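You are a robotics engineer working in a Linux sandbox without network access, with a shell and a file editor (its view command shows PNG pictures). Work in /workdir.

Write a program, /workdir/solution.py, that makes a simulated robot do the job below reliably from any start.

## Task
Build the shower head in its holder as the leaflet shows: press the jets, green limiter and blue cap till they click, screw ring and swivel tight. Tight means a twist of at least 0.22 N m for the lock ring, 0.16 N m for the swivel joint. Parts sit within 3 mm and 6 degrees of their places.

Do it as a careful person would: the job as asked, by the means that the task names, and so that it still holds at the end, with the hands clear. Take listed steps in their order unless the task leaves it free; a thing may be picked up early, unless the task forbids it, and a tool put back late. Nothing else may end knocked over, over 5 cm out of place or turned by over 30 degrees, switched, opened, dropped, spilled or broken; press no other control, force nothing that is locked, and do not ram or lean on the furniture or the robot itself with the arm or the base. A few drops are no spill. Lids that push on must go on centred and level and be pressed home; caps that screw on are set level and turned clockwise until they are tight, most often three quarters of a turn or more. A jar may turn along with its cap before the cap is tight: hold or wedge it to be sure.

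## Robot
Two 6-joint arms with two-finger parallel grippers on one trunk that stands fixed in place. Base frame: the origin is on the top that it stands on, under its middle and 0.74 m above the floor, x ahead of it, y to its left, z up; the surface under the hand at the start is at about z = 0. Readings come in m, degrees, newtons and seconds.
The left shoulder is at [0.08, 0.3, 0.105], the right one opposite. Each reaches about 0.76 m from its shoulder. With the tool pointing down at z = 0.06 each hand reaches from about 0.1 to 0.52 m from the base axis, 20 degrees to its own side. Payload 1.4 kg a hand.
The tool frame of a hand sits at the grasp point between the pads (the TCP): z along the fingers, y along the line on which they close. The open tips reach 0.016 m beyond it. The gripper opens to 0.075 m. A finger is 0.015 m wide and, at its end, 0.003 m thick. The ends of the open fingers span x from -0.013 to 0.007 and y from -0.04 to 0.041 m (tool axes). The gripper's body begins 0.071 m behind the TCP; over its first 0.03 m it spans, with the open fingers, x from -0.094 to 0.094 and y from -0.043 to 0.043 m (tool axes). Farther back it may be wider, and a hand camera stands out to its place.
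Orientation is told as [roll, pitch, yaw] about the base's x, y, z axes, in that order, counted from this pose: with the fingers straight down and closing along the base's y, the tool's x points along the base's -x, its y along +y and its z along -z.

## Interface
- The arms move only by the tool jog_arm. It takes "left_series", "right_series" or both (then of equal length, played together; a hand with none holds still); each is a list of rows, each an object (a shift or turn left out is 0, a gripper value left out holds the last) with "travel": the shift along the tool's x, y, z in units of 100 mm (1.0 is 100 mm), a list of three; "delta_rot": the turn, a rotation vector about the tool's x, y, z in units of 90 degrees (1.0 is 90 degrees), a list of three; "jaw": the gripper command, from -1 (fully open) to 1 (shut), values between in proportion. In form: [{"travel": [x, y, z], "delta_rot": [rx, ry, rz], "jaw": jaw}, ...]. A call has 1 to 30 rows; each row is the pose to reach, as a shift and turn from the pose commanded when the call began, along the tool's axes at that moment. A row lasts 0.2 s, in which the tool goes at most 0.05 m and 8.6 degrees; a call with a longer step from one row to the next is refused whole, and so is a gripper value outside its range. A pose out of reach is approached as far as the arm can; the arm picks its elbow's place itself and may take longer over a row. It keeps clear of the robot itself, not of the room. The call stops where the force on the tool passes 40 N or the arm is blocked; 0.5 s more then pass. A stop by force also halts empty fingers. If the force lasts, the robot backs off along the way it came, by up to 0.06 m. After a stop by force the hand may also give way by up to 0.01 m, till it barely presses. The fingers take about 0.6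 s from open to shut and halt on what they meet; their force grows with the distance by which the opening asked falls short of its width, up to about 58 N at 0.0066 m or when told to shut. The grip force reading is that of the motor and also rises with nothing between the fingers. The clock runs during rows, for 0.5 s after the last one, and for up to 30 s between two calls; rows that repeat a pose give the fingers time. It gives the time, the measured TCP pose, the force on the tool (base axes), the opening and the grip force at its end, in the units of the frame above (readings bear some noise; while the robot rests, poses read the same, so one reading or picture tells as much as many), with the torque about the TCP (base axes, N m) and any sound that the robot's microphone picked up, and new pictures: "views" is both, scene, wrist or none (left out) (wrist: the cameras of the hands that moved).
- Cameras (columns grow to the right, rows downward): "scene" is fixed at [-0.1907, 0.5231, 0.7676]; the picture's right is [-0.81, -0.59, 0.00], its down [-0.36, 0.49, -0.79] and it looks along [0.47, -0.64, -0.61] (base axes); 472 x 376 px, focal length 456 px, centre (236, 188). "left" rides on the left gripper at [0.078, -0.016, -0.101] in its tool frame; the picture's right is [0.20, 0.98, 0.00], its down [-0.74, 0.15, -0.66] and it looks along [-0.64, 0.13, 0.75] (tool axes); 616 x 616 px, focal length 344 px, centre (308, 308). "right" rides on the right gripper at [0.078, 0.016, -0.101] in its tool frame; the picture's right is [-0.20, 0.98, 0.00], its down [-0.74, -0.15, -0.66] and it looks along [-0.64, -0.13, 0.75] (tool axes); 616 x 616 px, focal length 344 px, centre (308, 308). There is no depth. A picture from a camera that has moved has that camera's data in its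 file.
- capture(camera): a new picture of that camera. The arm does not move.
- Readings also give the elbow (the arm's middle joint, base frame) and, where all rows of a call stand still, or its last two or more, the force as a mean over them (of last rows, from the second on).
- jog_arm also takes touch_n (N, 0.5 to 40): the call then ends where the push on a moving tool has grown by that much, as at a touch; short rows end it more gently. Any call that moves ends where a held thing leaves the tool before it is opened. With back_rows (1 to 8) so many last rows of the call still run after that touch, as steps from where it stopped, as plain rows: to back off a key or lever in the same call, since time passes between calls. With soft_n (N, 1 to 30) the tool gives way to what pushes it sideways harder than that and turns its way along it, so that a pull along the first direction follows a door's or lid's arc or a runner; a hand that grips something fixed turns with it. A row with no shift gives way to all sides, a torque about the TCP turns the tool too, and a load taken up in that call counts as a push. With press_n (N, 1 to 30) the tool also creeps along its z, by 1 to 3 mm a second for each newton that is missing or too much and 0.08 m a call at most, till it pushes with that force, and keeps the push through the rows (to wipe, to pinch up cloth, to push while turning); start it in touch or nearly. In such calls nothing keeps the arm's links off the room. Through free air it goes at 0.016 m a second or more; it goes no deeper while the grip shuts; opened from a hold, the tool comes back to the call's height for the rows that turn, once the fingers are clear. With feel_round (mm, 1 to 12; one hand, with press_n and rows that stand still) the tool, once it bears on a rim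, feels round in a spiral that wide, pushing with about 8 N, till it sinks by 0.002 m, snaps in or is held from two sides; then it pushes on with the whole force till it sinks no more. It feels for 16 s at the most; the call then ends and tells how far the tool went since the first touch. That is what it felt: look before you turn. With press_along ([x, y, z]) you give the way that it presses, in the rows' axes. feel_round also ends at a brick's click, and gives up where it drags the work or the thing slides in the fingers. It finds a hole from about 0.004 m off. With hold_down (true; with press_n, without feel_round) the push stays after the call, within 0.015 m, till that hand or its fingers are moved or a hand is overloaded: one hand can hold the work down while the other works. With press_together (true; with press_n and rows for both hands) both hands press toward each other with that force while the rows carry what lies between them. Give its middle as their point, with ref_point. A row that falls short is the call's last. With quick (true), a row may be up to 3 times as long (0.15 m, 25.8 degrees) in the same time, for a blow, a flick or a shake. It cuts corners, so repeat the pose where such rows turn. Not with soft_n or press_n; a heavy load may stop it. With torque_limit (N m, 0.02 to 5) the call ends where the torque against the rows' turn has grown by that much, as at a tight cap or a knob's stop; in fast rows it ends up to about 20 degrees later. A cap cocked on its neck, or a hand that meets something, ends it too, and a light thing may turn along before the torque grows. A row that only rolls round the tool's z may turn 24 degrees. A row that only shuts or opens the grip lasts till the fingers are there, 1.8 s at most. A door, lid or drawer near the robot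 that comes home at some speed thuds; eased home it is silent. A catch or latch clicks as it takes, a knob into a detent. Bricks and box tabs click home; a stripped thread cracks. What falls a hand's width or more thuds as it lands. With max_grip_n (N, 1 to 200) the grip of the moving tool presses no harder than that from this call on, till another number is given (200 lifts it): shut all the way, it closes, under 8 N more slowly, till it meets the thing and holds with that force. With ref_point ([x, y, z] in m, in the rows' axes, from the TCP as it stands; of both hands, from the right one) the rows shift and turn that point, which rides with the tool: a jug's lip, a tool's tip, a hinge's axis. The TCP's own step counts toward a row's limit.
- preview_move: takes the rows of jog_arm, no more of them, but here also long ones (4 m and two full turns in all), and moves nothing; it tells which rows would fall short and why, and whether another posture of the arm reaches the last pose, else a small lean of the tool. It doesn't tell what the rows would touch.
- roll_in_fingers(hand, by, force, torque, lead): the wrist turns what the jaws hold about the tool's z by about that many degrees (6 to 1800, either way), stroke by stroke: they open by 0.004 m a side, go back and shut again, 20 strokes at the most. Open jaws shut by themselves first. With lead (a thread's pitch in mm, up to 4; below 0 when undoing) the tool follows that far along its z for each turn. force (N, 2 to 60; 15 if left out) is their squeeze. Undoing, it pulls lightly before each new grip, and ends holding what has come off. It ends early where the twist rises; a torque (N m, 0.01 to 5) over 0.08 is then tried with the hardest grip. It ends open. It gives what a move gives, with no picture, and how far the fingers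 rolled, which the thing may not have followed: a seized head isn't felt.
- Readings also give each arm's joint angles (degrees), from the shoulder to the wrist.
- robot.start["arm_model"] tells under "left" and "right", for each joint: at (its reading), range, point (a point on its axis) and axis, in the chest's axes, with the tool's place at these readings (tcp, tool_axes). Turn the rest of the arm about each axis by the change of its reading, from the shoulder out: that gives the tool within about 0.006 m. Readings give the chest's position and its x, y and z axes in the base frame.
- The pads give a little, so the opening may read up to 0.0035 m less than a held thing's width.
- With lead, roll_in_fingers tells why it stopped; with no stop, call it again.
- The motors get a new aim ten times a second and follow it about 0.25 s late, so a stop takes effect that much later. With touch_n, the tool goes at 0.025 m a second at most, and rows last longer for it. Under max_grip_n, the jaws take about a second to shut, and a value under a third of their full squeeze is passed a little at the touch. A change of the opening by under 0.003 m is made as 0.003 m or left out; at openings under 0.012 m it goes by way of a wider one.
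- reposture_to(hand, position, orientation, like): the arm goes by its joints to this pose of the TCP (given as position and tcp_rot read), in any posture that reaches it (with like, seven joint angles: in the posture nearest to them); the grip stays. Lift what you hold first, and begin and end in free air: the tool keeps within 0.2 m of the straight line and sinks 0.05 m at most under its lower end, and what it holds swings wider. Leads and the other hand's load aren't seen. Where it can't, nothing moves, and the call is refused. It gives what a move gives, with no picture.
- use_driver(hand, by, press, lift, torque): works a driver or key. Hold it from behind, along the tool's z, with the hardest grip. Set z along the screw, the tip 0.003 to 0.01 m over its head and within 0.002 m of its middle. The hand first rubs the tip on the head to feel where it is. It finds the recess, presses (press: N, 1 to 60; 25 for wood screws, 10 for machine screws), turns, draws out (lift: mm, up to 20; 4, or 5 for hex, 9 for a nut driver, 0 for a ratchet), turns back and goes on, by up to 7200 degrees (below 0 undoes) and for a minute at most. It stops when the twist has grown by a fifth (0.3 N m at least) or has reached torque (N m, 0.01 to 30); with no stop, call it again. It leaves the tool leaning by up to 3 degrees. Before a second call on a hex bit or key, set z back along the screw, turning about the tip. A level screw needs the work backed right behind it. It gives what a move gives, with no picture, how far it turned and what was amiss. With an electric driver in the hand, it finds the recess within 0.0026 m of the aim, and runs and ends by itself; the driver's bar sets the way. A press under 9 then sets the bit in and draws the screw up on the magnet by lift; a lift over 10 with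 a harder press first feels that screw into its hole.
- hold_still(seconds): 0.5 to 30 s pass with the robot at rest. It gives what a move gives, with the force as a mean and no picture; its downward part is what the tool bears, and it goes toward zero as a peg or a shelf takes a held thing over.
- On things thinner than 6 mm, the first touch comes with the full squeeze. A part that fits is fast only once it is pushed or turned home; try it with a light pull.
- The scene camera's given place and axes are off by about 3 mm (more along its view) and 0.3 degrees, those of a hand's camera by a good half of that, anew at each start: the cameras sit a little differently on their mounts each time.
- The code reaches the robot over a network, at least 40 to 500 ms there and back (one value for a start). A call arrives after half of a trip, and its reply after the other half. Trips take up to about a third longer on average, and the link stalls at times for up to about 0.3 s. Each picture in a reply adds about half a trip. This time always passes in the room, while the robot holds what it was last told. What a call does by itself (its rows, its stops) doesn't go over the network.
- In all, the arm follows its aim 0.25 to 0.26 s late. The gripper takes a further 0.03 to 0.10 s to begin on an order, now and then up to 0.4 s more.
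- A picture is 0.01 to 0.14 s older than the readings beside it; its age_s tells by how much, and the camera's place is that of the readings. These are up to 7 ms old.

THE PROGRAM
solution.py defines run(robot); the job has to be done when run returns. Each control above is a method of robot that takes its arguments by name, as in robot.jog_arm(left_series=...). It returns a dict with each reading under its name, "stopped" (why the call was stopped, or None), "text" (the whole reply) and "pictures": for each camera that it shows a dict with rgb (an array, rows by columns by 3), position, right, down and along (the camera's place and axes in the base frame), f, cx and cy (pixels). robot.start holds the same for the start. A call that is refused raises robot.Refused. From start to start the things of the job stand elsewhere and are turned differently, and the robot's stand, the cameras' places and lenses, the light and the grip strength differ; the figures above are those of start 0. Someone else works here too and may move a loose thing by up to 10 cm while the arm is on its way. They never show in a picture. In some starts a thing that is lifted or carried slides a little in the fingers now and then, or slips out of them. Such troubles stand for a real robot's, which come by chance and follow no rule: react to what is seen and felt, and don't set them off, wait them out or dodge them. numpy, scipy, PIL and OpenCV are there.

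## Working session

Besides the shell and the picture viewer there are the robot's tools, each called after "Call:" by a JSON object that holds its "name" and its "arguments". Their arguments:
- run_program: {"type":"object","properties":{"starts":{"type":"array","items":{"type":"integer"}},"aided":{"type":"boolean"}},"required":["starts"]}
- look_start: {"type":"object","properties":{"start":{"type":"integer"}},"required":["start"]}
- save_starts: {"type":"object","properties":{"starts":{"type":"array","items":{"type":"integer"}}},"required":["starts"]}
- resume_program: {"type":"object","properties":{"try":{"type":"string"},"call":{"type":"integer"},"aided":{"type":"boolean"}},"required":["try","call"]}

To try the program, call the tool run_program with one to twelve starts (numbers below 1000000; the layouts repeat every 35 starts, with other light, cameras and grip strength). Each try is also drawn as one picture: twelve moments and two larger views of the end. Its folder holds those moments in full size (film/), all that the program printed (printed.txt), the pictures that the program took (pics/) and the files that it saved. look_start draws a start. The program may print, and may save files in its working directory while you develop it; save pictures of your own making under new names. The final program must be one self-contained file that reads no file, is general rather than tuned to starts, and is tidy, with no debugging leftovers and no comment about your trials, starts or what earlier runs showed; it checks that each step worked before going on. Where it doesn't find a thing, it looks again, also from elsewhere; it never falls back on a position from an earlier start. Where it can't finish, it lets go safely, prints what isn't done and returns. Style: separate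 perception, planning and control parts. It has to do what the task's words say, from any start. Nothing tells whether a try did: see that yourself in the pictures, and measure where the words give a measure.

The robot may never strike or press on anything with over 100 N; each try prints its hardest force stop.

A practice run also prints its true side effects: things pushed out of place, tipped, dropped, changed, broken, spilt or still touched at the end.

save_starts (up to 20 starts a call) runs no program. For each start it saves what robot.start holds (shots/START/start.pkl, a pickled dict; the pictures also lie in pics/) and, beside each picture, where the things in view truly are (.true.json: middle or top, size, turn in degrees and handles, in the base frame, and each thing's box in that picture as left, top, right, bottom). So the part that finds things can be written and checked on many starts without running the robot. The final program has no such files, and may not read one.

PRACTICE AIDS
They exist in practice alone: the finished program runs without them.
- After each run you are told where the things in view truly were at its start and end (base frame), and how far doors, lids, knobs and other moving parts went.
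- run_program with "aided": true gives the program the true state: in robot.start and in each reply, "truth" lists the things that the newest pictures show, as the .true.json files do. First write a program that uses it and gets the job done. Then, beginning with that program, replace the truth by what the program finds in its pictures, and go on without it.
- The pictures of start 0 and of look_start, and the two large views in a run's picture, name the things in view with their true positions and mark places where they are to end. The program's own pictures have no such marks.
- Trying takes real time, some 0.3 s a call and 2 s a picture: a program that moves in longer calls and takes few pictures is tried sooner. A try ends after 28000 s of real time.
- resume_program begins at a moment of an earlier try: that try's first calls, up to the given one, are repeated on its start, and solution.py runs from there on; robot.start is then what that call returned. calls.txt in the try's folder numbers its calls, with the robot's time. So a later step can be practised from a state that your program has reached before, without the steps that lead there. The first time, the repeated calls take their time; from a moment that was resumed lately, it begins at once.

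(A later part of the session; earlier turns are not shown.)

```bash
cd /workdir; cat src/g_plan.py
```

```text
# =============================================================================
# Planning: views, grasps and places to set things down
# =============================================================================

OPEN = 0.075
HOVER = 0.05
TIPS = np.array([0, 0, 0.0163])
DRAWN_IN = np.array([0.0, -38, 104, 84, 90, 0])
RAISED = np.array([0.0, -20, 50, 75, 90, 0])

# A way to hold a part: its pose in the tool's frame, its width between the pads, and its tilt to the fingers.
Hold = namedtuple("Hold", "pose width tilt")
# A way to take a part: with which hold, at which pose of the tool, and how easy that is.
Grasp = namedtuple("Grasp", "arm thing hold tool ease")
# A way to drag a part: the pose of the tool with its shut fingertips at the part, and the shift to give it.
Haul = namedtuple("Haul", "arm thing tool way ease")
# A way to put a part in: its yaw, how far it can be turned clockwise from there, and how easy that is.
Entry = namedtuple("Entry", "yaw stroke ease")


def side_hold(height, width, tilt, depth):
    """The axis of a part crosses the pads at this height and depth, tilted about the closing line."""
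    return Hold(inverse(shift(UP * height) @ hand_turn(0, tilt) @ shift((0, 0, -depth))), width, tilt)


def holding(kind, tilt, depth=10 * MM):
    """The hold by which a part is put in."""
    angle = math.radians(tilt)
    height = kind.tip_height + (6 * abs(math.cos(angle)) + 5.5 * abs(math.sin(angle))) * MM
    return side_hold(height, kind.grip_width, tilt, depth)


def holds_between(kind, one, other):
    """The holds with which a part can be taken from one resting pose and left in another."""
    holds = [holding(kind, tilt) for tilt in (*range(-48, 41, 8), *range(44, 65, 4))]
    if max(tilt_of(one), tilt_of(other)) > 20:
        holds, depths = [], (10 * MM, 13.5 * MM)
        for tilt, depth in itertools.product(range(-156, 157, 6), depths):
            holds += [holding(kind, tilt, depth)] * (abs(tilt) < 110)
            holds += [side_hold(kind.waist[1] * MM, 2 * kind.waist[0] * MM, tilt, depth)] * (abs(tilt) > 70)
        for tilt, depth, end in itertools.product(range(-45, 46, 15), depths, (90, -90)):
            endwise = about(Y, tilt) @ about(X, end) @ about(UP, 90) @ shift(-kind.middle)
            holds.append(Hold(shift(UP * depth) @ endwise, kind.height, tilt))
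    return [hold for hold in holds if clears_bench(one, hold) and clears_bench(other, hold)]


def clears_bench(pose, hold):
    balls = hand_balls("right", hold.width, None)
    return any((carry(tool, balls[:, :3])[:, 2] - balls[:, 3]).min() > 1.6 * MM for tool in tool_poses(pose, hold)[:2])


def pressing(kind, tilt):
    """The shut fingertips just over a part's top, told as a hold."""
    corner = -math.copysign(min(abs(tilt), 5), tilt) * MM
    tool = shift(UP * (kind.height + 4 * MM)) @ hand_turn(0, tilt) @ shift((corner, 0, -TIPS[2]))
    return Hold(inverse(tool), 0, tilt)


def tips_at(point, yaw, lean, roll):
    """The tool pose that has the lowest edge of the shut fingertips on a point."""
    turn = hand_turn(yaw, lean) @ about(UP, roll)
    tips = carry(turn, corners(6, 2.8, TIPS[2] / MM) * MM)
    return shift(point - tips[tips[:, 2] < tips[:, 2].min() + 1 * MM].mean(0)) @ turn


def hooks(thing, root):
    """Tool poses with the shut fingertips in a part's bore, if it has one."""
    top = thing.place + thing.kind.middle
    turns = itertools.product((0, -20, 20, -50, 50), range(0, 81, 5), (90, -90, 0))
    return [tips_at(top, bearing(top - root) + yaw, lean, roll) for yaw, lean, roll in turns
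            if thing.upright and thing.kind.bored]


def pushes(thing, heading):
    """Tool poses with a flat side of the shut fingers at the bench, just behind a part that is to go this way."""
    back = ((carry(thing.pose, thing.kind.cloud) - thing.place) @ heading).min() - 0.014
    behind, tools = thing.place * (1, 1, 0) + back * heading + UP * 3 * MM, []
    for side, skew, lean in itertools.product((90, -90), (0, -20, 20), range(0, 66, 5)):
        yaw = bearing(heading) - side + skew
        point = behind + carry(about(UP, yaw), X * lean / 6 * MM)
        tools += [tips_at(point, yaw, lean, roll) for roll in (0, side)]
    return tools


def tilt_cost(tilt):
    return abs(tilt - 5) / 8 + (tilt / 14) ** 2


def opened(width):
    return min(OPEN, width + 0.016)


def way_up(linkage, tool, height=HOVER):
    """The shift from a tool pose at the bench to above it; a stretched arm draws back as well."""
    out = (tool[:3, 3] - linkage.root) * (1, 1, 0)
    return height * (UP - 0.4 * unit(out) * (length(out) > 0.62))


def spins(pose):
    """The pose turned about the part's own axis in all the ways that keep its y axis level."""
    if abs(pose[2, 2]) > 0.99:
        return [pose @ about(UP, spin) for spin in range(0, 360, 12)]
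    level = math.degrees(math.atan2(pose[2, 1], pose[2, 0]))
    return [pose @ about(UP, level + spin) for spin in (0, 180)]


def tool_poses(pose, hold):
    """The poses in which a tool that points down well enough has a resting part in this hold."""
    back = inverse(hold.pose)
    return [tool for tool in (spun @ back for spun in spins(pose)) if tool[2, 2] < -0.55 and abs(tool[2, 1]) < 0.1]


class Planner:
    TILTS = (10, 0, 20, -10, 30, -20, 38, -30, 45)

    def __init__(self, scene, arms):
        self.scene, self.arms, self.failures, self.caution = scene, arms, [], 0.0
        self.random, self.builders = np.random.default_rng(0), (None, {})

    @property
    def able(self):
        """The arms that are calibrated."""
        return [arm for arm in self.arms if len(arm.calibration.views) > 1]

    def robot_balls(self, arm=None):
        """The balls of the robot, but for those of the given arm."""
        return np.vstack([STAND_BALLS, *(balls for other in self.arms if other is not arm
                                         for balls in other.balls(other.joints))])

    def in_the_way(self, arm, joints):
        """The balls of the robot that may show in the pictures of an arm's camera."""
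        return np.vstack([self.robot_balls(arm), *arm.balls(joints)[1:]])

    def space(self, balls, without=None):
        loose = [(thing.kind.hull, thing.pose) for thing in self.scene.loose if thing is not without]
        return Space(self.scene.fixtures() + loose, balls)

    def router(self, arm, widths, load=None, without=None):
        """A router for an arm; the other one is parked before this one moves, and gets a wide berth."""
        other = next(each for each in self.arms if each is not arm)
        balls = [balls + (0, 0, 0, berth) for balls, berth in zip(other.balls(other.parking), (0.04, 0.04, -0.004))]
        barred = np.vstack([BARRED_BALLS, arm_balls(other.linkage, other.parking, PALM_BALLS * MM)[2]])
        return Router(arm.calibration, self.space(np.vstack([STAND_BALLS, *balls]), without), barred, widths, load)

    def route(self, arm, goal):
        """Joint positions that lead an arm to a goal, well over the bench and as clear of things as can be."""
        router = self.router(arm, max(arm.width, arm.opening), arm.load)
        margins = np.array([0.06, 0.022 if len(arm.calibration.views) > 2 else 0.045, 0.006])
        for share in (1, 0.7, 0.4):
            route = router.route(arm.joints, goal, (margins + (0, self.caution, self.caution / 2)) * share)
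            if route:
                return route
        raise Trouble(f"there is no free route for the {arm.side} arm")

    # ---- views

    def view(self, router, point, distance, yaw, lean, gaps=(0.07, 0.04, 0.015)):
        """Joints from which the camera looks at a point past the fingers, near a wished yaw and lean; or None."""
        calibration, linkage = router.calibration, router.calibration.linkage
        back = shift(-calibration.mount[:3, 3] - distance * unit((-0.36, -0.05 * linkage.sign, 1)))
        wishes = sorted(itertools.product(range(-100, 101, 20), range(-20, 61, 10)),
                        key=lambda wish: abs(wish[0] - yaw) / 3 + abs(wish[1] - lean))
        for yaw, lean in wishes:
            joints = calibration.solve(shift(point) @ hand_turn(bearing(point - linkage.root) + yaw, lean) @ back)
            if linkage.room(joints) > 3 and (router.gaps(joints) > gaps).all():
                return joints
        return None

    def search_view(self, wanted, favoured):
        """The arm and the joints that show most of the wanted cells of the bench."""
        best = 0.0, None, None
        aims = self.scene.cells[self.random.choice(wanted.size, 14, p=wanted.ravel() / wanted.sum())]
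        for arm in self.able:
            router, frame_of_view = self.router(arm, OPEN), arm.field_of_view(OPEN)
            for point in aims:
                joints = self.view(router, point, self.random.uniform(0.26, 0.4), self.random.uniform(-70, 70), 10)
                if joints is not None:
                    camera, balls = arm.calibration.camera(joints), self.in_the_way(arm, joints)
                    gain = wanted[self.scene.cells_shown(frame_of_view, camera, balls)].sum()
                    best = max(best, (gain if arm is favoured else 0.4 * gain, arm, joints), key=lambda entry: entry[0])
        return best[1:]

    def vantage(self, arm, tool, body, pose, shunned=()):
        """Joints near a tool pose from which the camera shows a body well, past what the hand holds; or None."""
        router, picture = self.router(arm, arm.width, arm.load), arm.field_of_view(arm.width)
        screens = [screen for screen in self.scene.screens() if screen[0] is not body and not (
            screen[0] is HOLDER and body in (PLATE, STEM))]
        best, highest = None, 0.0
        for aside, rise in ((0, 0), (0, 0.03), (0.03, 0), (0.055, 0.01), (0.08, 0.025), (0.11, 0.05)):
            for out in spokes(np.arange(8 if aside else 1) * math.tau / 8):
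                moved = shift(aside * out + rise * UP) @ tool
                joints = arm.calibration.solve(moved)
                if arm.linkage.room(joints) < 2 or (router.gaps(joints) < (0.015, 0.008, 0.004)).any() or any(
                        router.span(joints, other) < 0.03 for other in shunned):
                    continue
                back = inverse(arm.calibration.camera(joints))
                held = [(arm.load.kind.body, moved @ arm.load.pose)] if arm.load else []
                count = Trace(picture, body, back @ pose, [(screen, back @ at) for screen, at in screens + held]).count
                score = math.sqrt(count) * (1 - 2.5 * (aside + rise))
                if score > highest:
                    best, highest = joints, score
        return best

    def parking(self, arm):
        router = self.router(arm, OPEN)
        choices = [RAISED + (swing, 0, 0, 0, 0, 0) for swing in (-15, 0, -30, 15, 30)]
        return max(choices, key=lambda joints: min(*router.gaps(joints)[1:], 0.03))

    # ---- grasps

    @staticmethod
    def ease(router, tool, least_gap, way=None):
        """How easy a tool pose is for an arm, with the way up from it; -inf if it can't be had."""
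        calibration = router.calibration
        way = way_up(calibration.linkage, tool) if way is None else way
        joints = [calibration.solve(shift(rise) @ tool) for rise in (0 * way, 0.01 * unit(way), way)]
        room = min(map(calibration.linkage.room, joints))
        if room < 1.5:
            return -math.inf
        gaps = np.array([router.gaps(each) for each in joints])
        if (gaps.min(0) < (1.5 * MM, least_gap, 0)).any():
            return -math.inf
        clearance = np.minimum((gaps[1, 0], gaps[1:, 1].min(), gaps[:, 2].min() - 0.01), (0.018, 0.014, 0)) @ (0.5, 1, 1)
        strain = abs(joints[0][5]) / 30 + abs(joints[0][4] - 90) / 15 + 14 * calibration.linkage.wrist_reach(joints[0]) ** 2
        return clearance / MM + min(room, 10) / 2 - strain

    @staticmethod
    def blindness(router, tool, point, rise):
        """What it costs if something stands between the camera and a point, at a tool pose or over it."""
        eye = (tool @ router.calibration.mount)[:3, 3]
        sight = np.vstack([np.linspace(eye + UP * up, point + UP * up / 4, 14)[:-3] for up in (0, rise)])
        return 10 * (router.space.distances(sight)[1:].min() < 4 * MM)

    def grasps(self, arm, thing, holds, former=None):
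        """The ways for an arm to take a part with these holds, easiest first. former is where it is till then."""
        routers = {width: self.router(arm, (width, opened(width)), without=former or thing)
                   for width in {hold.width for hold in holds}}
        found = []
        for hold in holds:
            router = routers[hold.width]
            for tool in tool_poses(thing.pose, hold):
                ease = self.ease(router, tool, 2 * MM)
                if ease > -math.inf:
                    ease -= self.blindness(router, tool, thing.place, HOVER) + self.mistrust(arm, tool)
                    exact = hold._replace(pose=inverse(tool) @ thing.pose) if thing.kind.square else hold
                    found.append(Grasp(arm, thing, exact, tool, ease))
        return sorted(found, key=lambda grasp: -grasp.ease)

    def mistrust(self, arm, tool):
        """What it costs that grasps like this one have come to nothing."""
        steps = [untwist(inverse(grasp.tool) @ tool) for grasp in self.failures if grasp.arm is arm]
        return sum(7 for step in steps if length(step[:3]) < 0.02 and length(step[3:]) < 0.4)

    def hover_height(self, step):
        """How high a part's foot is held over its place before it goes in."""
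        tops = [part.pose[2, 3] + part.kind.height for part in self.scene.built]
        return (step.mouth if step.spot.any() else max([94 * MM, *tops])) + 0.022

    def entry(self, arm, step, held, router=None, rise=None):
        """The easiest way to put a held part in from so high, or None."""
        router = router or self.router(arm, (step.kind.grip_width, opened(step.kind.grip_width)))
        spot, rise = carry(self.scene.holder, step.spot) + UP * step.home, rise or self.hover_height(step) - step.home
        yaws = bearing(self.scene.holder[:, 0]) + np.arange(0, 360, 90 if step.kind.square else 10)
        tools = [stance(spot, yaw) @ inverse(held) for yaw in yaws]
        eases = np.array([self.ease(router, tool, 0.3 * MM, UP * rise) for tool in tools])
        if step.spot.any():
            eases -= [self.blindness(router, tool, spot + step.kind.middle, rise) for tool in tools]
        entries = []
        for count in range(3, 13) if step.fixing == "screw" else (0,):
            worst = np.min([np.roll(eases, back) for back in range(count + 1)], axis=0)
            entries.append(Entry(yaws[worst.argmax()], count * 10, worst.max() + count * 0.8))
        best = max(entries, key=lambda entry: entry.ease)
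        return best if best.ease > -math.inf else None

    def builder(self, step, favoured):
        """The arm that is to put a part in: the favoured one, unless the other has it much easier."""
        if self.builders[0] is not step:
            eases = {}
            for arm, tilt in itertools.product(self.able, self.TILTS):
                entry = self.entry(arm, step, holding(step.kind, tilt).pose)
                eases[arm] = max(eases.get(arm, -math.inf), entry.ease - tilt_cost(tilt) if entry else -math.inf)
            self.builders = step, eases
        return max(self.able, key=lambda arm: self.builders[1][arm] + 4 * (arm is favoured))

    def direct_grasp(self, arm, thing, step):
        """The best grasp with which the arm can both take the part and put it in, or None."""
        if not thing.upright:
            return None
        kind, found = thing.kind, []
        router = self.router(arm, (kind.grip_width, opened(kind.grip_width)), without=thing)
        for tilt in self.TILTS:
            for grasp in self.grasps(arm, thing, [holding(kind, tilt)])[:6 if kind.square else 1]:
                entry = self.entry(arm, step, grasp.hold.pose, router)
                if entry:
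                    found.append(grasp._replace(ease=grasp.ease + entry.ease - tilt_cost(tilt)))
        return max(found, key=lambda grasp: grasp.ease, default=None)

    def best_hold(self, arm, step, way):
        """The best hold of a sort (holding or pressing) on a part that is in its place, and the entry for it."""
        holds = [way(step.kind, tilt) for tilt in self.TILTS]
        router = self.router(arm, holds[0].width and opened(holds[0].width))
        found = [(hold, self.entry(arm, step, hold.pose, router, 0.035)) for hold in holds]
        found = [(hold, entry) for hold, entry in found if entry]
        if not found:
            raise Trouble(f"the {step.kind.name} can't be reached in its place")
        return max(found, key=lambda each: each[1].ease - tilt_cost(each[0].tilt))

    # ---- setting down

    def room_at(self, spots, thing):
        """How far these spots of the bench are from everything but one part."""
        space, points = self.space(STAND_BALLS, thing), spots.reshape(-1, 3) * (1, 1, 0) + UP * 0.008
        to_stand = (np.linalg.norm(points[:, None] - space.balls[:, :3], axis=2) - space.balls[:, 3]).min(1)
        return np.minimum(space.distances(points)[1:].min(0), to_stand).reshape(spots.shape[:-1])

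    def free_spots(self, thing, builder):
        """Spots of the bench with room for a part, the handiest for the building arm first."""
        spots = self.scene.cells.reshape(*self.scene.unseen.shape, 3)[::2, ::2].reshape(-1, 3)
        room = self.room_at(spots, thing) - max(thing.kind.radius, thing.kind.height / 2)
        reach = np.linalg.norm((spots - builder.linkage.root)[:, :2], axis=1)
        cost = np.abs(reach - 0.3) + 0.25 * np.linalg.norm(spots - thing.place, axis=1) - 4 * np.minimum(room, 0.07)
        usable = (room > 0.015) & self.scene.over_bench(spots, 0.1) & (reach > 0.17) & (reach < 0.56)
        return spots[usable][np.argsort(cost[usable])]

    def handy(self, builder, step, thing, former):
        """Whether the building arm gets on easily with a part that rests so: puts it in, or stands it up."""
        kind = thing.kind
        if thing.upright:
            return any(self.grasps(builder, thing, [hold], former) and self.entry(builder, step, hold.pose)
                       for hold in (holding(kind, tilt) for tilt in self.TILTS))
        grasps = self.grasps(builder, thing, holds_between(kind, thing.pose, kind.releases[1]), former)
        return bool(grasps) and grasps[0].ease > 16

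    def set_down(self, arm, thing, hold, rest, step, handy=True):
        """A resting pose in which the arm can leave a part that it holds so, if need be handy for its step; or None."""
        builder = self.builder(step, arm)
        router, tried = self.router(arm, (hold.width, opened(hold.width)), without=thing), 0
        kind, lying, back = thing.kind, abs(rest[2, 2]) < 0.99, inverse(hold.pose)
        for spot in self.free_spots(thing, builder)[:300]:
            poses = [stance(spot, yaw) @ spun for yaw in range(0, 360, 20) for spun in (spins(rest) if lying else [rest])]
            eases = np.array([self.ease(router, pose @ back, 8 * MM) if (pose @ back)[2, 2] < 0
                              else -math.inf for pose in poses])
            order = [index for index in np.argsort(-eases) if eases[index] > -math.inf]
            for index in order if tilt_of(rest) > 20 or kind.square else order[:1]:
                if not handy or self.handy(builder, step, Thing(kind, kind.settled(poses[index])), thing):
                    return poses[index]
            tried += bool(order)
            if tried > 6:
                break
        return None

    def relay(self, thing, step, bonus):
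        """A grasp and a resting pose that bring a part nearer to being put in, or None.
        Standing it up is worth the bonus in ease."""
        choices = []
        for rest, arm in itertools.product(thing.kind.releases[:1 if thing.upright else None], self.able):
            grasps = self.grasps(arm, thing, holds_between(thing.kind, thing.pose, rest))
            lean = tilt_of(rest) - tilt_of(thing.kind.settled(rest))
            extra = bonus * (tilt_of(rest) < 20) + 2 * (arm is self.builder(step, arm)) - lean / 4
            scores = [grasp.ease - angle_between(grasp.tool[:3, 2], -UP) / 12 + extra for grasp in grasps]
            choices += sorted(zip(scores, grasps, itertools.repeat(rest)), key=lambda choice: -choice[0])[:4]
        for _, grasp, rest in sorted(choices, key=lambda choice: -choice[0]):
            if self.set_down(grasp.arm, thing, grasp.hold, rest, step) is not None:
                return grasp, rest
        return None

    # ---- dragging

    def ways_to_drag(self, thing):
        """Straight lines of shifts from a part, and what each gains in room or reach; nothing where it is blocked."""
        ways = spokes(np.arange(24) * math.tau / 24)[:, None] * np.arange(0, 0.16, 0.015)[:, None]
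        spots, cloud = thing.place * (1, 1, 0) + ways, carry(thing.pose, thing.kind.cloud)
        outline = cloud[(cloud @ spokes(np.arange(12) * math.tau / 12).T).argmax(0)]
        outline = np.vstack([outline, (outline + np.roll(outline, 1, 0)) / 2])
        room = self.room_at(ways[:, :, None] + outline, thing).min(2)
        clear = np.logical_and.accumulate(room > min(room[0, 0] - 1 * MM, 3 * MM), axis=1)
        strain = np.min([np.abs(np.linalg.norm(spots - arm.linkage.root, axis=2) - 0.38) for arm in self.able], axis=0)
        worth = 0.3 * np.minimum(room, 0.05) - np.maximum(strain, 0.2) - 0.03 * np.linalg.norm(ways, axis=2)
        return ways, np.where(clear & self.scene.over_bench(spots, 0.05), worth - worth[0, 0], 0)

    def easiest(self, arm, router, tools):
        """The few easiest of some tool poses for dragging, each with its ease."""
        eases = [self.ease(router, tool, 2 * MM) - angle_between(tool[:3, 2], -UP) / 6 - self.mistrust(arm, tool)
                 for tool in tools]
        return [(eases[index], tools[index]) for index in np.argsort(eases)[::-1][:6] if eases[index] > -math.inf]

    def haul(self, thing):
        """The best way to drag a part that no hand can take, or None."""
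        (ways, gains), found = self.ways_to_drag(thing), []
        for arm in self.able:
            router, wary = self.router(arm, 0.0, without=thing), self.router(arm, 0.0)
            hooked = self.easiest(arm, router, hooks(thing, arm.linkage.root))
            for line_of_ways, line_of_gains in zip(ways, gains):
                heading, count = unit(line_of_ways[1]), line_of_gains.argmax() + 1
                for ease, tool in hooked + self.easiest(arm, wary, pushes(thing, heading)) if count > 1 else ():
                    for way, gain in zip(line_of_ways[:count], line_of_gains):
                        if self.ease(router, shift(way + 0.015 * heading) @ tool, 1 * MM) == -math.inf:
                            break
                        if gain > 4 * MM:
                            found.append(Haul(arm, thing, tool, way + 0.015 * heading, ease + 200 * gain))
        return max(found, key=lambda haul: haul.ease, default=None)
```

```bash
cd /workdir; cat src/h_arm.py src/i_hand.py
```

```text
# =============================================================================
# Control: one arm
# =============================================================================

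# What a hand holds, with its pose in the tool's frame and its width between the pads.
Load = namedtuple("Load", "kind pose width")


class Arm:
    """Moves an arm by its true pose, making up for the friction and play of its joints."""

    PLAY = np.array([0.17, 0.05, 0.03, 0.04, 0.07, 0.05])
    LAG = np.array([0.27, 0.52, 0.44, 0.42, 0.42, 0.38])
    STIFFNESS = np.array([80.0, 80, 80, 10, 10, 10])

    def __init__(self, robot, side):
        self.robot, self.side, self.linkage = robot, side, Linkage(side)
        self.opening, self.load, self.sounds, self.parking = OPEN, None, [], DRAWN_IN
        told = pose_from_reading(robot.start[f"{side}_position"], robot.start[f"{side}_tcp_rot"])
        self.aim, self.adrift = self.linkage.solve(told), False
        self.note(robot.start)
        picture = Picture(robot.start["pictures"][side], side)
        self.calibration = Calibration(self.linkage, measure_mount(side, picture, self.width, inverse(told) @ picture.told))

    def note(self, reply):
        side, self.reply = self.side, reply
        reading = self.linkage.solve(pose_from_reading(reply[f"{side}_position"], reply[f"{side}_tcp_rot"]))
        stretched = reading is None or reading[2] < 45
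        self.reading = np.delete(reply[f"{side}_joint angles"], 2) if stretched else reading
        self.joints = self.reading - self.PLAY * np.clip((self.aim - self.reading) / (0.55 * self.LAG), -1, 1)
        self.width, self.torque = reply[f"{side}_width"], np.array(reply[f"{side}_torque"])
        self.sounds += re.findall(r"heard: (.*)", reply.get("text") or "")

    def call(self, control, **arguments):
        try:
            return getattr(self.robot, control)(**arguments)
        except self.robot.Refused as refusal:
            raise Blocked(f"the robot refused a move ({refusal})") from None

    @property
    def pose(self):
        return self.calibration.pose(self.joints)

    def balls(self, joints):
        return true_balls(self.calibration, joints, hand_balls(self.side, self.width, self.load))

    def picture(self):
        """What the hand's camera shows now."""
        if self.side not in (self.reply.get("pictures") or {}):
            self.reply = {**self.reply, "pictures": self.call("capture", camera=self.side)["pictures"]}
        return HandPicture(self.reply["pictures"][self.side], self.calibration, self.joints, self.width)

    def field_of_view(self, width):
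        """A picture that serves only to tell what the camera can see past fingers opened so far."""
        return HandPicture(self.robot.start["pictures"][self.side], self.calibration, self.joints, width)

    def send(self, aims, look=False, **options):
        """Plays joint aims as rows; True if all of them ran."""
        aims = self.paced(aims, 0.045)
        for first in range(0, len(aims), 30):
            batch, back = aims[first:first + 30], inverse(self.linkage.pose(self.aim))
            steps = [untwist(back @ self.linkage.pose(aim)) for aim in batch]
            rows = [{"travel": (step[:3] * 10).tolist(), "delta_rot": (step[3:] * 2 / math.pi).tolist(),
                     "jaw": 1 - 2 * self.opening / OPEN} for step in steps]
            views = "wrist" if look and first + 30 >= len(aims) else "none"
            reply = self.call("jog_arm", **{f"{self.side}_series": rows}, views=views, **options)
            self.aim = batch[-1]
            self.note(reply)
            short, reset = "out of reach" in reply["text"], "commanded pose is now the measured one" in reply["text"]
            if short or reset or reply["stopped"]:
                self.aim, self.adrift = self.reading, not reset
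            self.check_load()
            if short:
                raise Blocked(f"the robot keeps the {self.side} arm from where it was sent")
            if reset or reply["stopped"]:
                return False
        return True

    def check_load(self):
        if self.load and self.width < 0.008:
            load, self.load = self.load, None
            raise Missing(Thing(load.kind, self.pose @ load.pose), "slipped out of the fingers")

    def take_aim(self):
        """Makes the robot's aim known exactly; the hand must be in free air."""
        aim = np.clip(self.reading, Linkage.LOW + 0.5, Linkage.HIGH - 0.5)
        position, orientation = reading_from_pose(self.linkage.pose(aim))
        with contextlib.suppress(Blocked):
            reply = self.call("reposture_to", hand=self.side, position=position, orientation=orientation)
            self.aim, self.adrift = aim, False
            self.note(reply)

    def trailing(self, joints):
        """How far each joint stays behind its aim; the shoulder's friction grows with the reach."""
        return self.LAG + self.PLAY + (0, self.linkage.wrist_reach(joints) - 0.27, 0, 0, 0, 0)

    def aims_for(self, goals):
        """Aims that lead each joint's goal by what it trails when it moves that way."""
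        aims, aim, at = [], self.aim, self.joints
        for goal in goals:
            moving = np.abs(goal - at) > 0.06
            lead = np.sign(goal - at) * self.trailing(goal)
            aim, at = np.where(moving, goal + lead, aim), np.where(moving, goal, at)
            aims.append(np.clip(aim, Linkage.LOW + 0.2, Linkage.HIGH - 0.2))
        return aims

    def paced(self, aims, stride):
        """The aims with others between them, so that no row is longer than the stride or turns too far."""
        rows = []
        for one, other in zip([self.aim, *aims], aims):
            count = 1
            while True:
                stops = np.linspace(one, other, count + 1)
                poses = [self.linkage.pose(stop) for stop in stops]
                steps = [untwist(inverse(a) @ b) for a, b in zip(poses, poses[1:])]
                excess = max(max(length(step[:3]) / stride, length(step[3:]) / 0.14) for step in steps)
                if excess <= 1:
                    break
                count = max(count + 1, int(count * excess))
            rows += list(stops[1:])
        return rows

    def follow(self, goals, stride=0.03, look=False):
        """Passes through joint goals in free air."""
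        rows = self.paced(self.aims_for(goals), stride)
        if not self.send(rows + rows[-1:] * int(look), look):
            raise Blocked(f"the {self.side} arm was stopped on its way")
        if self.adrift:
            self.take_aim()

    def joints_for(self, pose):
        joints = self.calibration.solve(pose)
        if self.linkage.room(joints) < -0.5:
            raise Trouble(f"a pose is out of the {self.side} arm's reach")
        return joints

    def move_straight(self, pose, look=False):
        start = self.pose
        step = untwist(inverse(start) @ pose)
        count = 1 + int(max(length(step[:3]) / 0.008, length(step[3:]) / 0.1))
        self.follow([self.joints_for(between(start, pose, (index + 1) / count)) for index in range(count)], look=look)

    def glide_down(self, pose, rise):
        """Comes down to a pose after a short run-up, so that each joint arrives from one side only."""
        goals = [self.joints_for(shift(UP * height) @ pose) for height in np.linspace(rise, 0, 2 + round(rise / 0.003))]
        way = np.where(goals[-1] >= goals[0], 1, -1)
        lead = way * self.trailing(goals[0])
        run_up = [goals[0] - lead - way * 0.25] * 2 + [goals[0] + share * lead for share in (0, 0.6, 1)]
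        self.send(run_up + [goal + lead for goal in goals])

    def sink(self, depth):
        """Goes on downward from where a glide has ended."""
        self.send([self.aim + self.joints_for(shift(-UP * depth) @ self.pose) - self.joints_for(self.pose)] * 2)

    def approach(self, pose, rise=0.006):
        """Brings the fingertips down to where this pose has them, without going too deep."""
        offset = UP * 1.5 * MM
        self.glide_down(shift(offset) @ pose, rise)
        for count in range(8):
            miss = carry(self.pose, TIPS) - carry(pose, TIPS)
            if length(miss[:2]) > (1 + count / 5) * MM or miss[2] < -0.8 * MM:
                offset = np.clip(offset - 0.7 * np.clip(miss - UP * MM, -5 * MM, 5 * MM), -0.012, 0.015)
                self.glide_down(shift(offset) @ pose, rise)
            elif miss[2] > 0.9 * MM:
                self.sink(min(0.85 * miss[2], 3 * MM))
            else:
                break

    def pushing(self, aim, point, force):
        """The aim that adds a force at a point to this one."""
        jacobian = self.linkage.jacobian(aim + self.calibration.errors(aim), carry(inverse(self.calibration.stand), point))
        return aim + np.degrees(force @ jacobian[:3] / self.STIFFNESS)

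    def pressing_down(self, joints, point, force):
        """The aim for a hard push. The robot takes an arm far off its aim as blocked, so a push with a stretched
        arm leans outward, where the arm yields less."""
        tool = self.linkage.pose(joints)
        out = unit((tool - self.linkage.pose(self.pushing(joints, point, -5 * UP)))[:3, 3] * (1, 1, 0))
        for lean in np.linspace(0, 0.6, 13):
            aim = self.pushing(joints, point, (out * lean - UP) * force)
            strain = untwist(inverse(tool) @ self.linkage.pose(aim))
            if length(strain[:3]) < 0.12 and length(strain[3:]) < 0.31:
                break
        return aim

    def relax(self):
        self.send([self.reading] * 2)

    def grip(self, opening):
        self.opening = opening
        self.send([self.aim] * 2)
# =============================================================================
# Control: looking, taking and setting down
# =============================================================================

def squared_up(held, kind):
    """A part's pose in the tool's frame once the closing pads have centred it."""
    if abs(held[1, 2]) > 0.7:
        return shift(-Y * carry(held, kind.middle)[1]) @ held
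    band = UP * carry(inverse(held), 0.012 * UP)[2]
    held = turning(held[:3, 2], held[:3, 2] * (1, 0, 1), carry(held, band)) @ held
    held = shift(-Y * carry(held, band)[1]) @ held
    return held if kind.square else held @ about(UP, bearing(held[1, :2]) - 90)


class Hand(Arm):
    """An arm that looks about, finds its way and handles parts."""

    def __init__(self, robot, side, scene):
        super().__init__(robot, side)
        self.scene, self.planner = scene, None

    @property
    def held(self):
        """What the hand holds, with its pose in the world."""
        return [Thing(self.load.kind, self.pose @ self.load.pose)] if self.load else []

    def screens(self):
        return self.scene.screens() + [(thing.kind.body, thing.pose) for thing in self.held]

    def draw_in(self):
        """From the starting pose to above the arm's own stand."""
        self.follow([self.joints - (0, 42, 0, 0, 0, 0)])
        self.take_aim()
        self.follow([DRAWN_IN])

    def calibrate(self, picture):
        """Learns from the holder if the picture shows it; gives its pose as seen from here, or None."""
        holder = self.scene.holder
        screens = self.screens()[1:] if self.scene.leaflet is not None else []
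        match = locate(picture, HOLDER, holder, picture.doubt(holder) + spread(0.7, 0.2), screens)
        if match.quality < 0.55 or match.count < (60 if len(self.calibration.views) > 3 else 150):
            return None
        self.calibration.learn(picture.joints, match, holder)
        return picture.pose @ match.pose

    def survey(self, picture):
        self.scene.update(picture, self.planner.in_the_way(self, self.joints), self.held)

    def look(self):
        picture = self.picture()
        self.calibrate(picture)
        self.survey(picture)
        return picture

    def travel(self, joints, look=True):
        """Goes to a joint goal; where it is stopped, it comes back and takes more care from then on."""
        route = np.array([self.joints, *self.planner.route(self, joints)])
        try:
            self.follow(route[1:], look=look)
        except Blocked:
            self.planner.caution = min(self.planner.caution + 0.01, 0.03)
            to_stops = Router.span(route, self.joints)
            leg = np.argmin(to_stops[:-1] + to_stops[1:] - Router.span(route[:-1], route[1:]))
            self.follow(route[leg::-1])
            raise

    def travel_over(self, tool, height=HOVER):
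        self.travel(self.joints_for(shift(way_up(self.linkage, tool, height)) @ tool))

    def lift(self, look=False):
        """Leaves the bench."""
        self.rise(way_up(self.linkage, self.pose), look)

    def park(self):
        if np.abs(self.joints - self.parking).max() > 3:
            self.travel(self.parking, look=False)

    def get_bearings(self):
        """Calibrates the arm by looking at the holder from all sides."""
        pictures, middle = [], self.scene.holder[:3, 3] + UP * 0.02
        far = max(0.0, length(middle - self.linkage.root) - 0.5)
        for yaw, lean, distance in ((0, 25, 0.33), (-60, 10, 0.28), (-30, 35, 0.25), (30, 0, 0.26), (70, 25, 0.27),
                                    (-20, 0, 0.3), (40, 35, 0.3), (0, 15, 0.22)):
            router = self.planner.router(self, OPEN)
            joints = self.planner.view(router, middle, distance + far, yaw, lean, (0.08, 0.045, 0.03))
            if joints is not None and len(self.calibration.views) < 5:
                self.travel(joints)
                pictures.append(self.picture())
                self.calibrate(pictures[-1])
        for picture in pictures:
            self.scene.refine_leaflet(picture)
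        for picture in pictures:
            self.scene.update(picture, self.planner.in_the_way(self, picture.joints))

    def rise(self, way, look=False):
        """Goes straight along a way, as far as the arm can."""
        for share in (1, 0.7, 0.45, 0.2):
            pose = shift(way * share) @ self.pose
            if self.linkage.room(self.calibration.solve(pose)) > 0.5:
                return self.move_straight(pose, look)

    def look_again_at(self, planned):
        """Gives a part as it is seen now, and the picture."""
        planned.merit *= 0.3
        picture = self.look()
        near = [thing for thing in self.scene.of_kind(planned.kind) if length(thing.place - planned.place) < 0.04]
        if not near:
            raise Missing(planned, "has been moved")
        return min(near, key=lambda thing: length(thing.place - planned.place)), picture

    def hover_over(self, grasp):
        """Goes over a part and looks; gives the part as now seen if it still lies as the grasp expects."""
        planned, self.opening = grasp.thing, opened(grasp.hold.width)
        self.travel_over(grasp.tool)
        thing, picture = self.look_again_at(planned)
        turned = angle_between(thing.pose[:3, 2], planned.pose[:3, 2])
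        router = self.planner.router(self, self.opening, without=thing)
        free = self.planner.ease(router, grasp.tool, 0) > -math.inf
        return (thing, picture) if free and length(thing.place - planned.place) < 0.008 and turned < 10 else (None, None)

    def close_on(self, grasp, thing, picture):
        """Goes down over a part, following it by eye, and shuts the fingers on it."""
        kind, planned = thing.kind, grasp.thing
        estimate = Estimate(kind.body, thing.pose, on_bench(thing.pose, 1.5, 4) + picture.doubt(thing.pose))

        def tool_pose():
            estimate.refine(picture, self.scene.screens())
            if estimate.match.count > 15 and estimate.match.quality < (0.25 if kind.chrome else 0.35):
                self.scene.forget(thing)
                raise Missing(thing, "isn't where it was seen")
            lying = abs(planned.pose[2, 2]) < 0.9
            yaw = bearing(estimate.pose[:, 2]) - bearing(planned.pose[:, 2]) if lying else 0
            return stance(carry(estimate.pose, kind.middle), yaw) @ shift(-planned.place) @ grasp.tool

        self.move_straight(shift(way_up(self.linkage, grasp.tool, 0.016)) @ tool_pose(), look=True)
        picture = self.picture()
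        goal = tool_pose()
        for _ in range(2):
            self.approach(goal)
            picture = self.picture()
            goal = tool_pose()
            if length((goal - self.pose)[:3, 3]) < 1.8 * MM:
                break
        self.scene.forget(thing)
        held = squared_up(inverse(self.pose) @ estimate.pose, kind)
        self.shut_on(Load(kind, held, grasp.hold.width), 4 * MM if thing.upright else 7 * MM)

    def shut_on(self, load, tolerance=4 * MM):
        """Shuts the fingers and checks by their opening that they hold the load; the pads give a little."""
        self.grip(0)
        if abs(self.width + 1.5 * MM - load.width) > tolerance:
            self.grip(opened(load.width))
            raise Missing(Thing(load.kind, self.pose @ load.pose), "wasn't gripped as planned")
        self.load = load._replace(width=max(load.width, self.width + 1.5 * MM))

    def watch_load(self, picture):
        """Measures how the part sits between the pads, along which it may have slid and turned."""
        kind, held, tool = self.load.kind, self.load.pose, self.pose
        screens, pads = self.scene.screens(), (0, 0, 0.011)

        def fitted(pose, millimetres, degrees):
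            in_pads = np.kron(np.eye(2), pose[:3, :3])
            doubt = in_pads.T @ spread((millimetres, 0.4, millimetres), (0.7, degrees, 1.5)) @ in_pads
            return locate(picture, kind.body, tool @ pose, doubt, screens)

        match = fitted(held, 0.9, 1)
        slid = max((fitted(about(Y, turn, pads) @ held, 2.5, 5) for turn in (0, -9, 9)), key=lambda each: each.quality)
        match = slid if slid.quality > match.quality + 0.1 else match
        if match.quality > 0.3:
            self.load = self.load._replace(pose=self.calibration.mount @ match.pose)

    def take(self, grasp):
        """Takes a part and lifts it; False if it doesn't lie as the grasp expects."""
        try:
            thing, picture = self.hover_over(grasp)
            if not thing:
                return False
            self.close_on(grasp, thing, picture)
        except Trouble:
            self.planner.failures.append(grasp)
            raise
        self.lift(look=True)
        self.watch_load(self.picture())
        return True

    def let_go(self):
        self.relax()
        load, self.load = self.load, None
        self.grip(opened(load.width))

    def put_down(self, pose):
        """Lowers the held part onto the bench till it stands, and leaves it."""
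        kind = self.load.kind
        for depth in np.arange(2.5, 14, 2.5) * MM:
            goal = shift(-UP * depth) @ pose @ inverse(self.load.pose)
            self.glide_down(goal, depth + 0.008)
            if (self.pose - goal)[2, 3] > 1.5 * MM:
                break
        placed = kind.settled(self.held[0].pose)
        self.let_go()
        self.scene.loose.append(Thing(kind, placed, 10))
        self.lift(look=True)
        self.look()

    def drag(self, haul):
        """Sets the shut fingertips lightly in a part's bore or on the bench behind it, and moves it along."""
        planned, self.opening = haul.thing, 0.0
        self.travel_over(haul.tool)
        thing, _ = self.look_again_at(planned)
        if length(thing.place - planned.place) > 0.012 or thing.upright != planned.upright:
            return
        self.planner.failures.append(haul)
        tool = shift((thing.place - planned.place) * (1, 1, 0)) @ haul.tool
        self.move_straight(shift(way_up(self.linkage, tool, 0.02)) @ tool)
        self.approach(shift(UP * 2 * MM) @ tool)
        force = -3 * UP * (carry(tool, TIPS)[2] > 0.01)
        path = [shift(haul.way * share) @ tool for share in np.r_[0, 0, 0:1:20j, 1]]
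        aims = self.aims_for([self.joints_for(pose) for pose in path])
        self.send([self.pushing(aim, carry(pose, TIPS), force) for aim, pose in zip(aims, path)])
        thing.pose, thing.merit = shift((self.pose - tool)[:3, 3] * (1, 1, 0)) @ thing.pose, 1.0
        self.relax()
        self.lift()
        self.scene.unseen[:] = True
        self.look()
```

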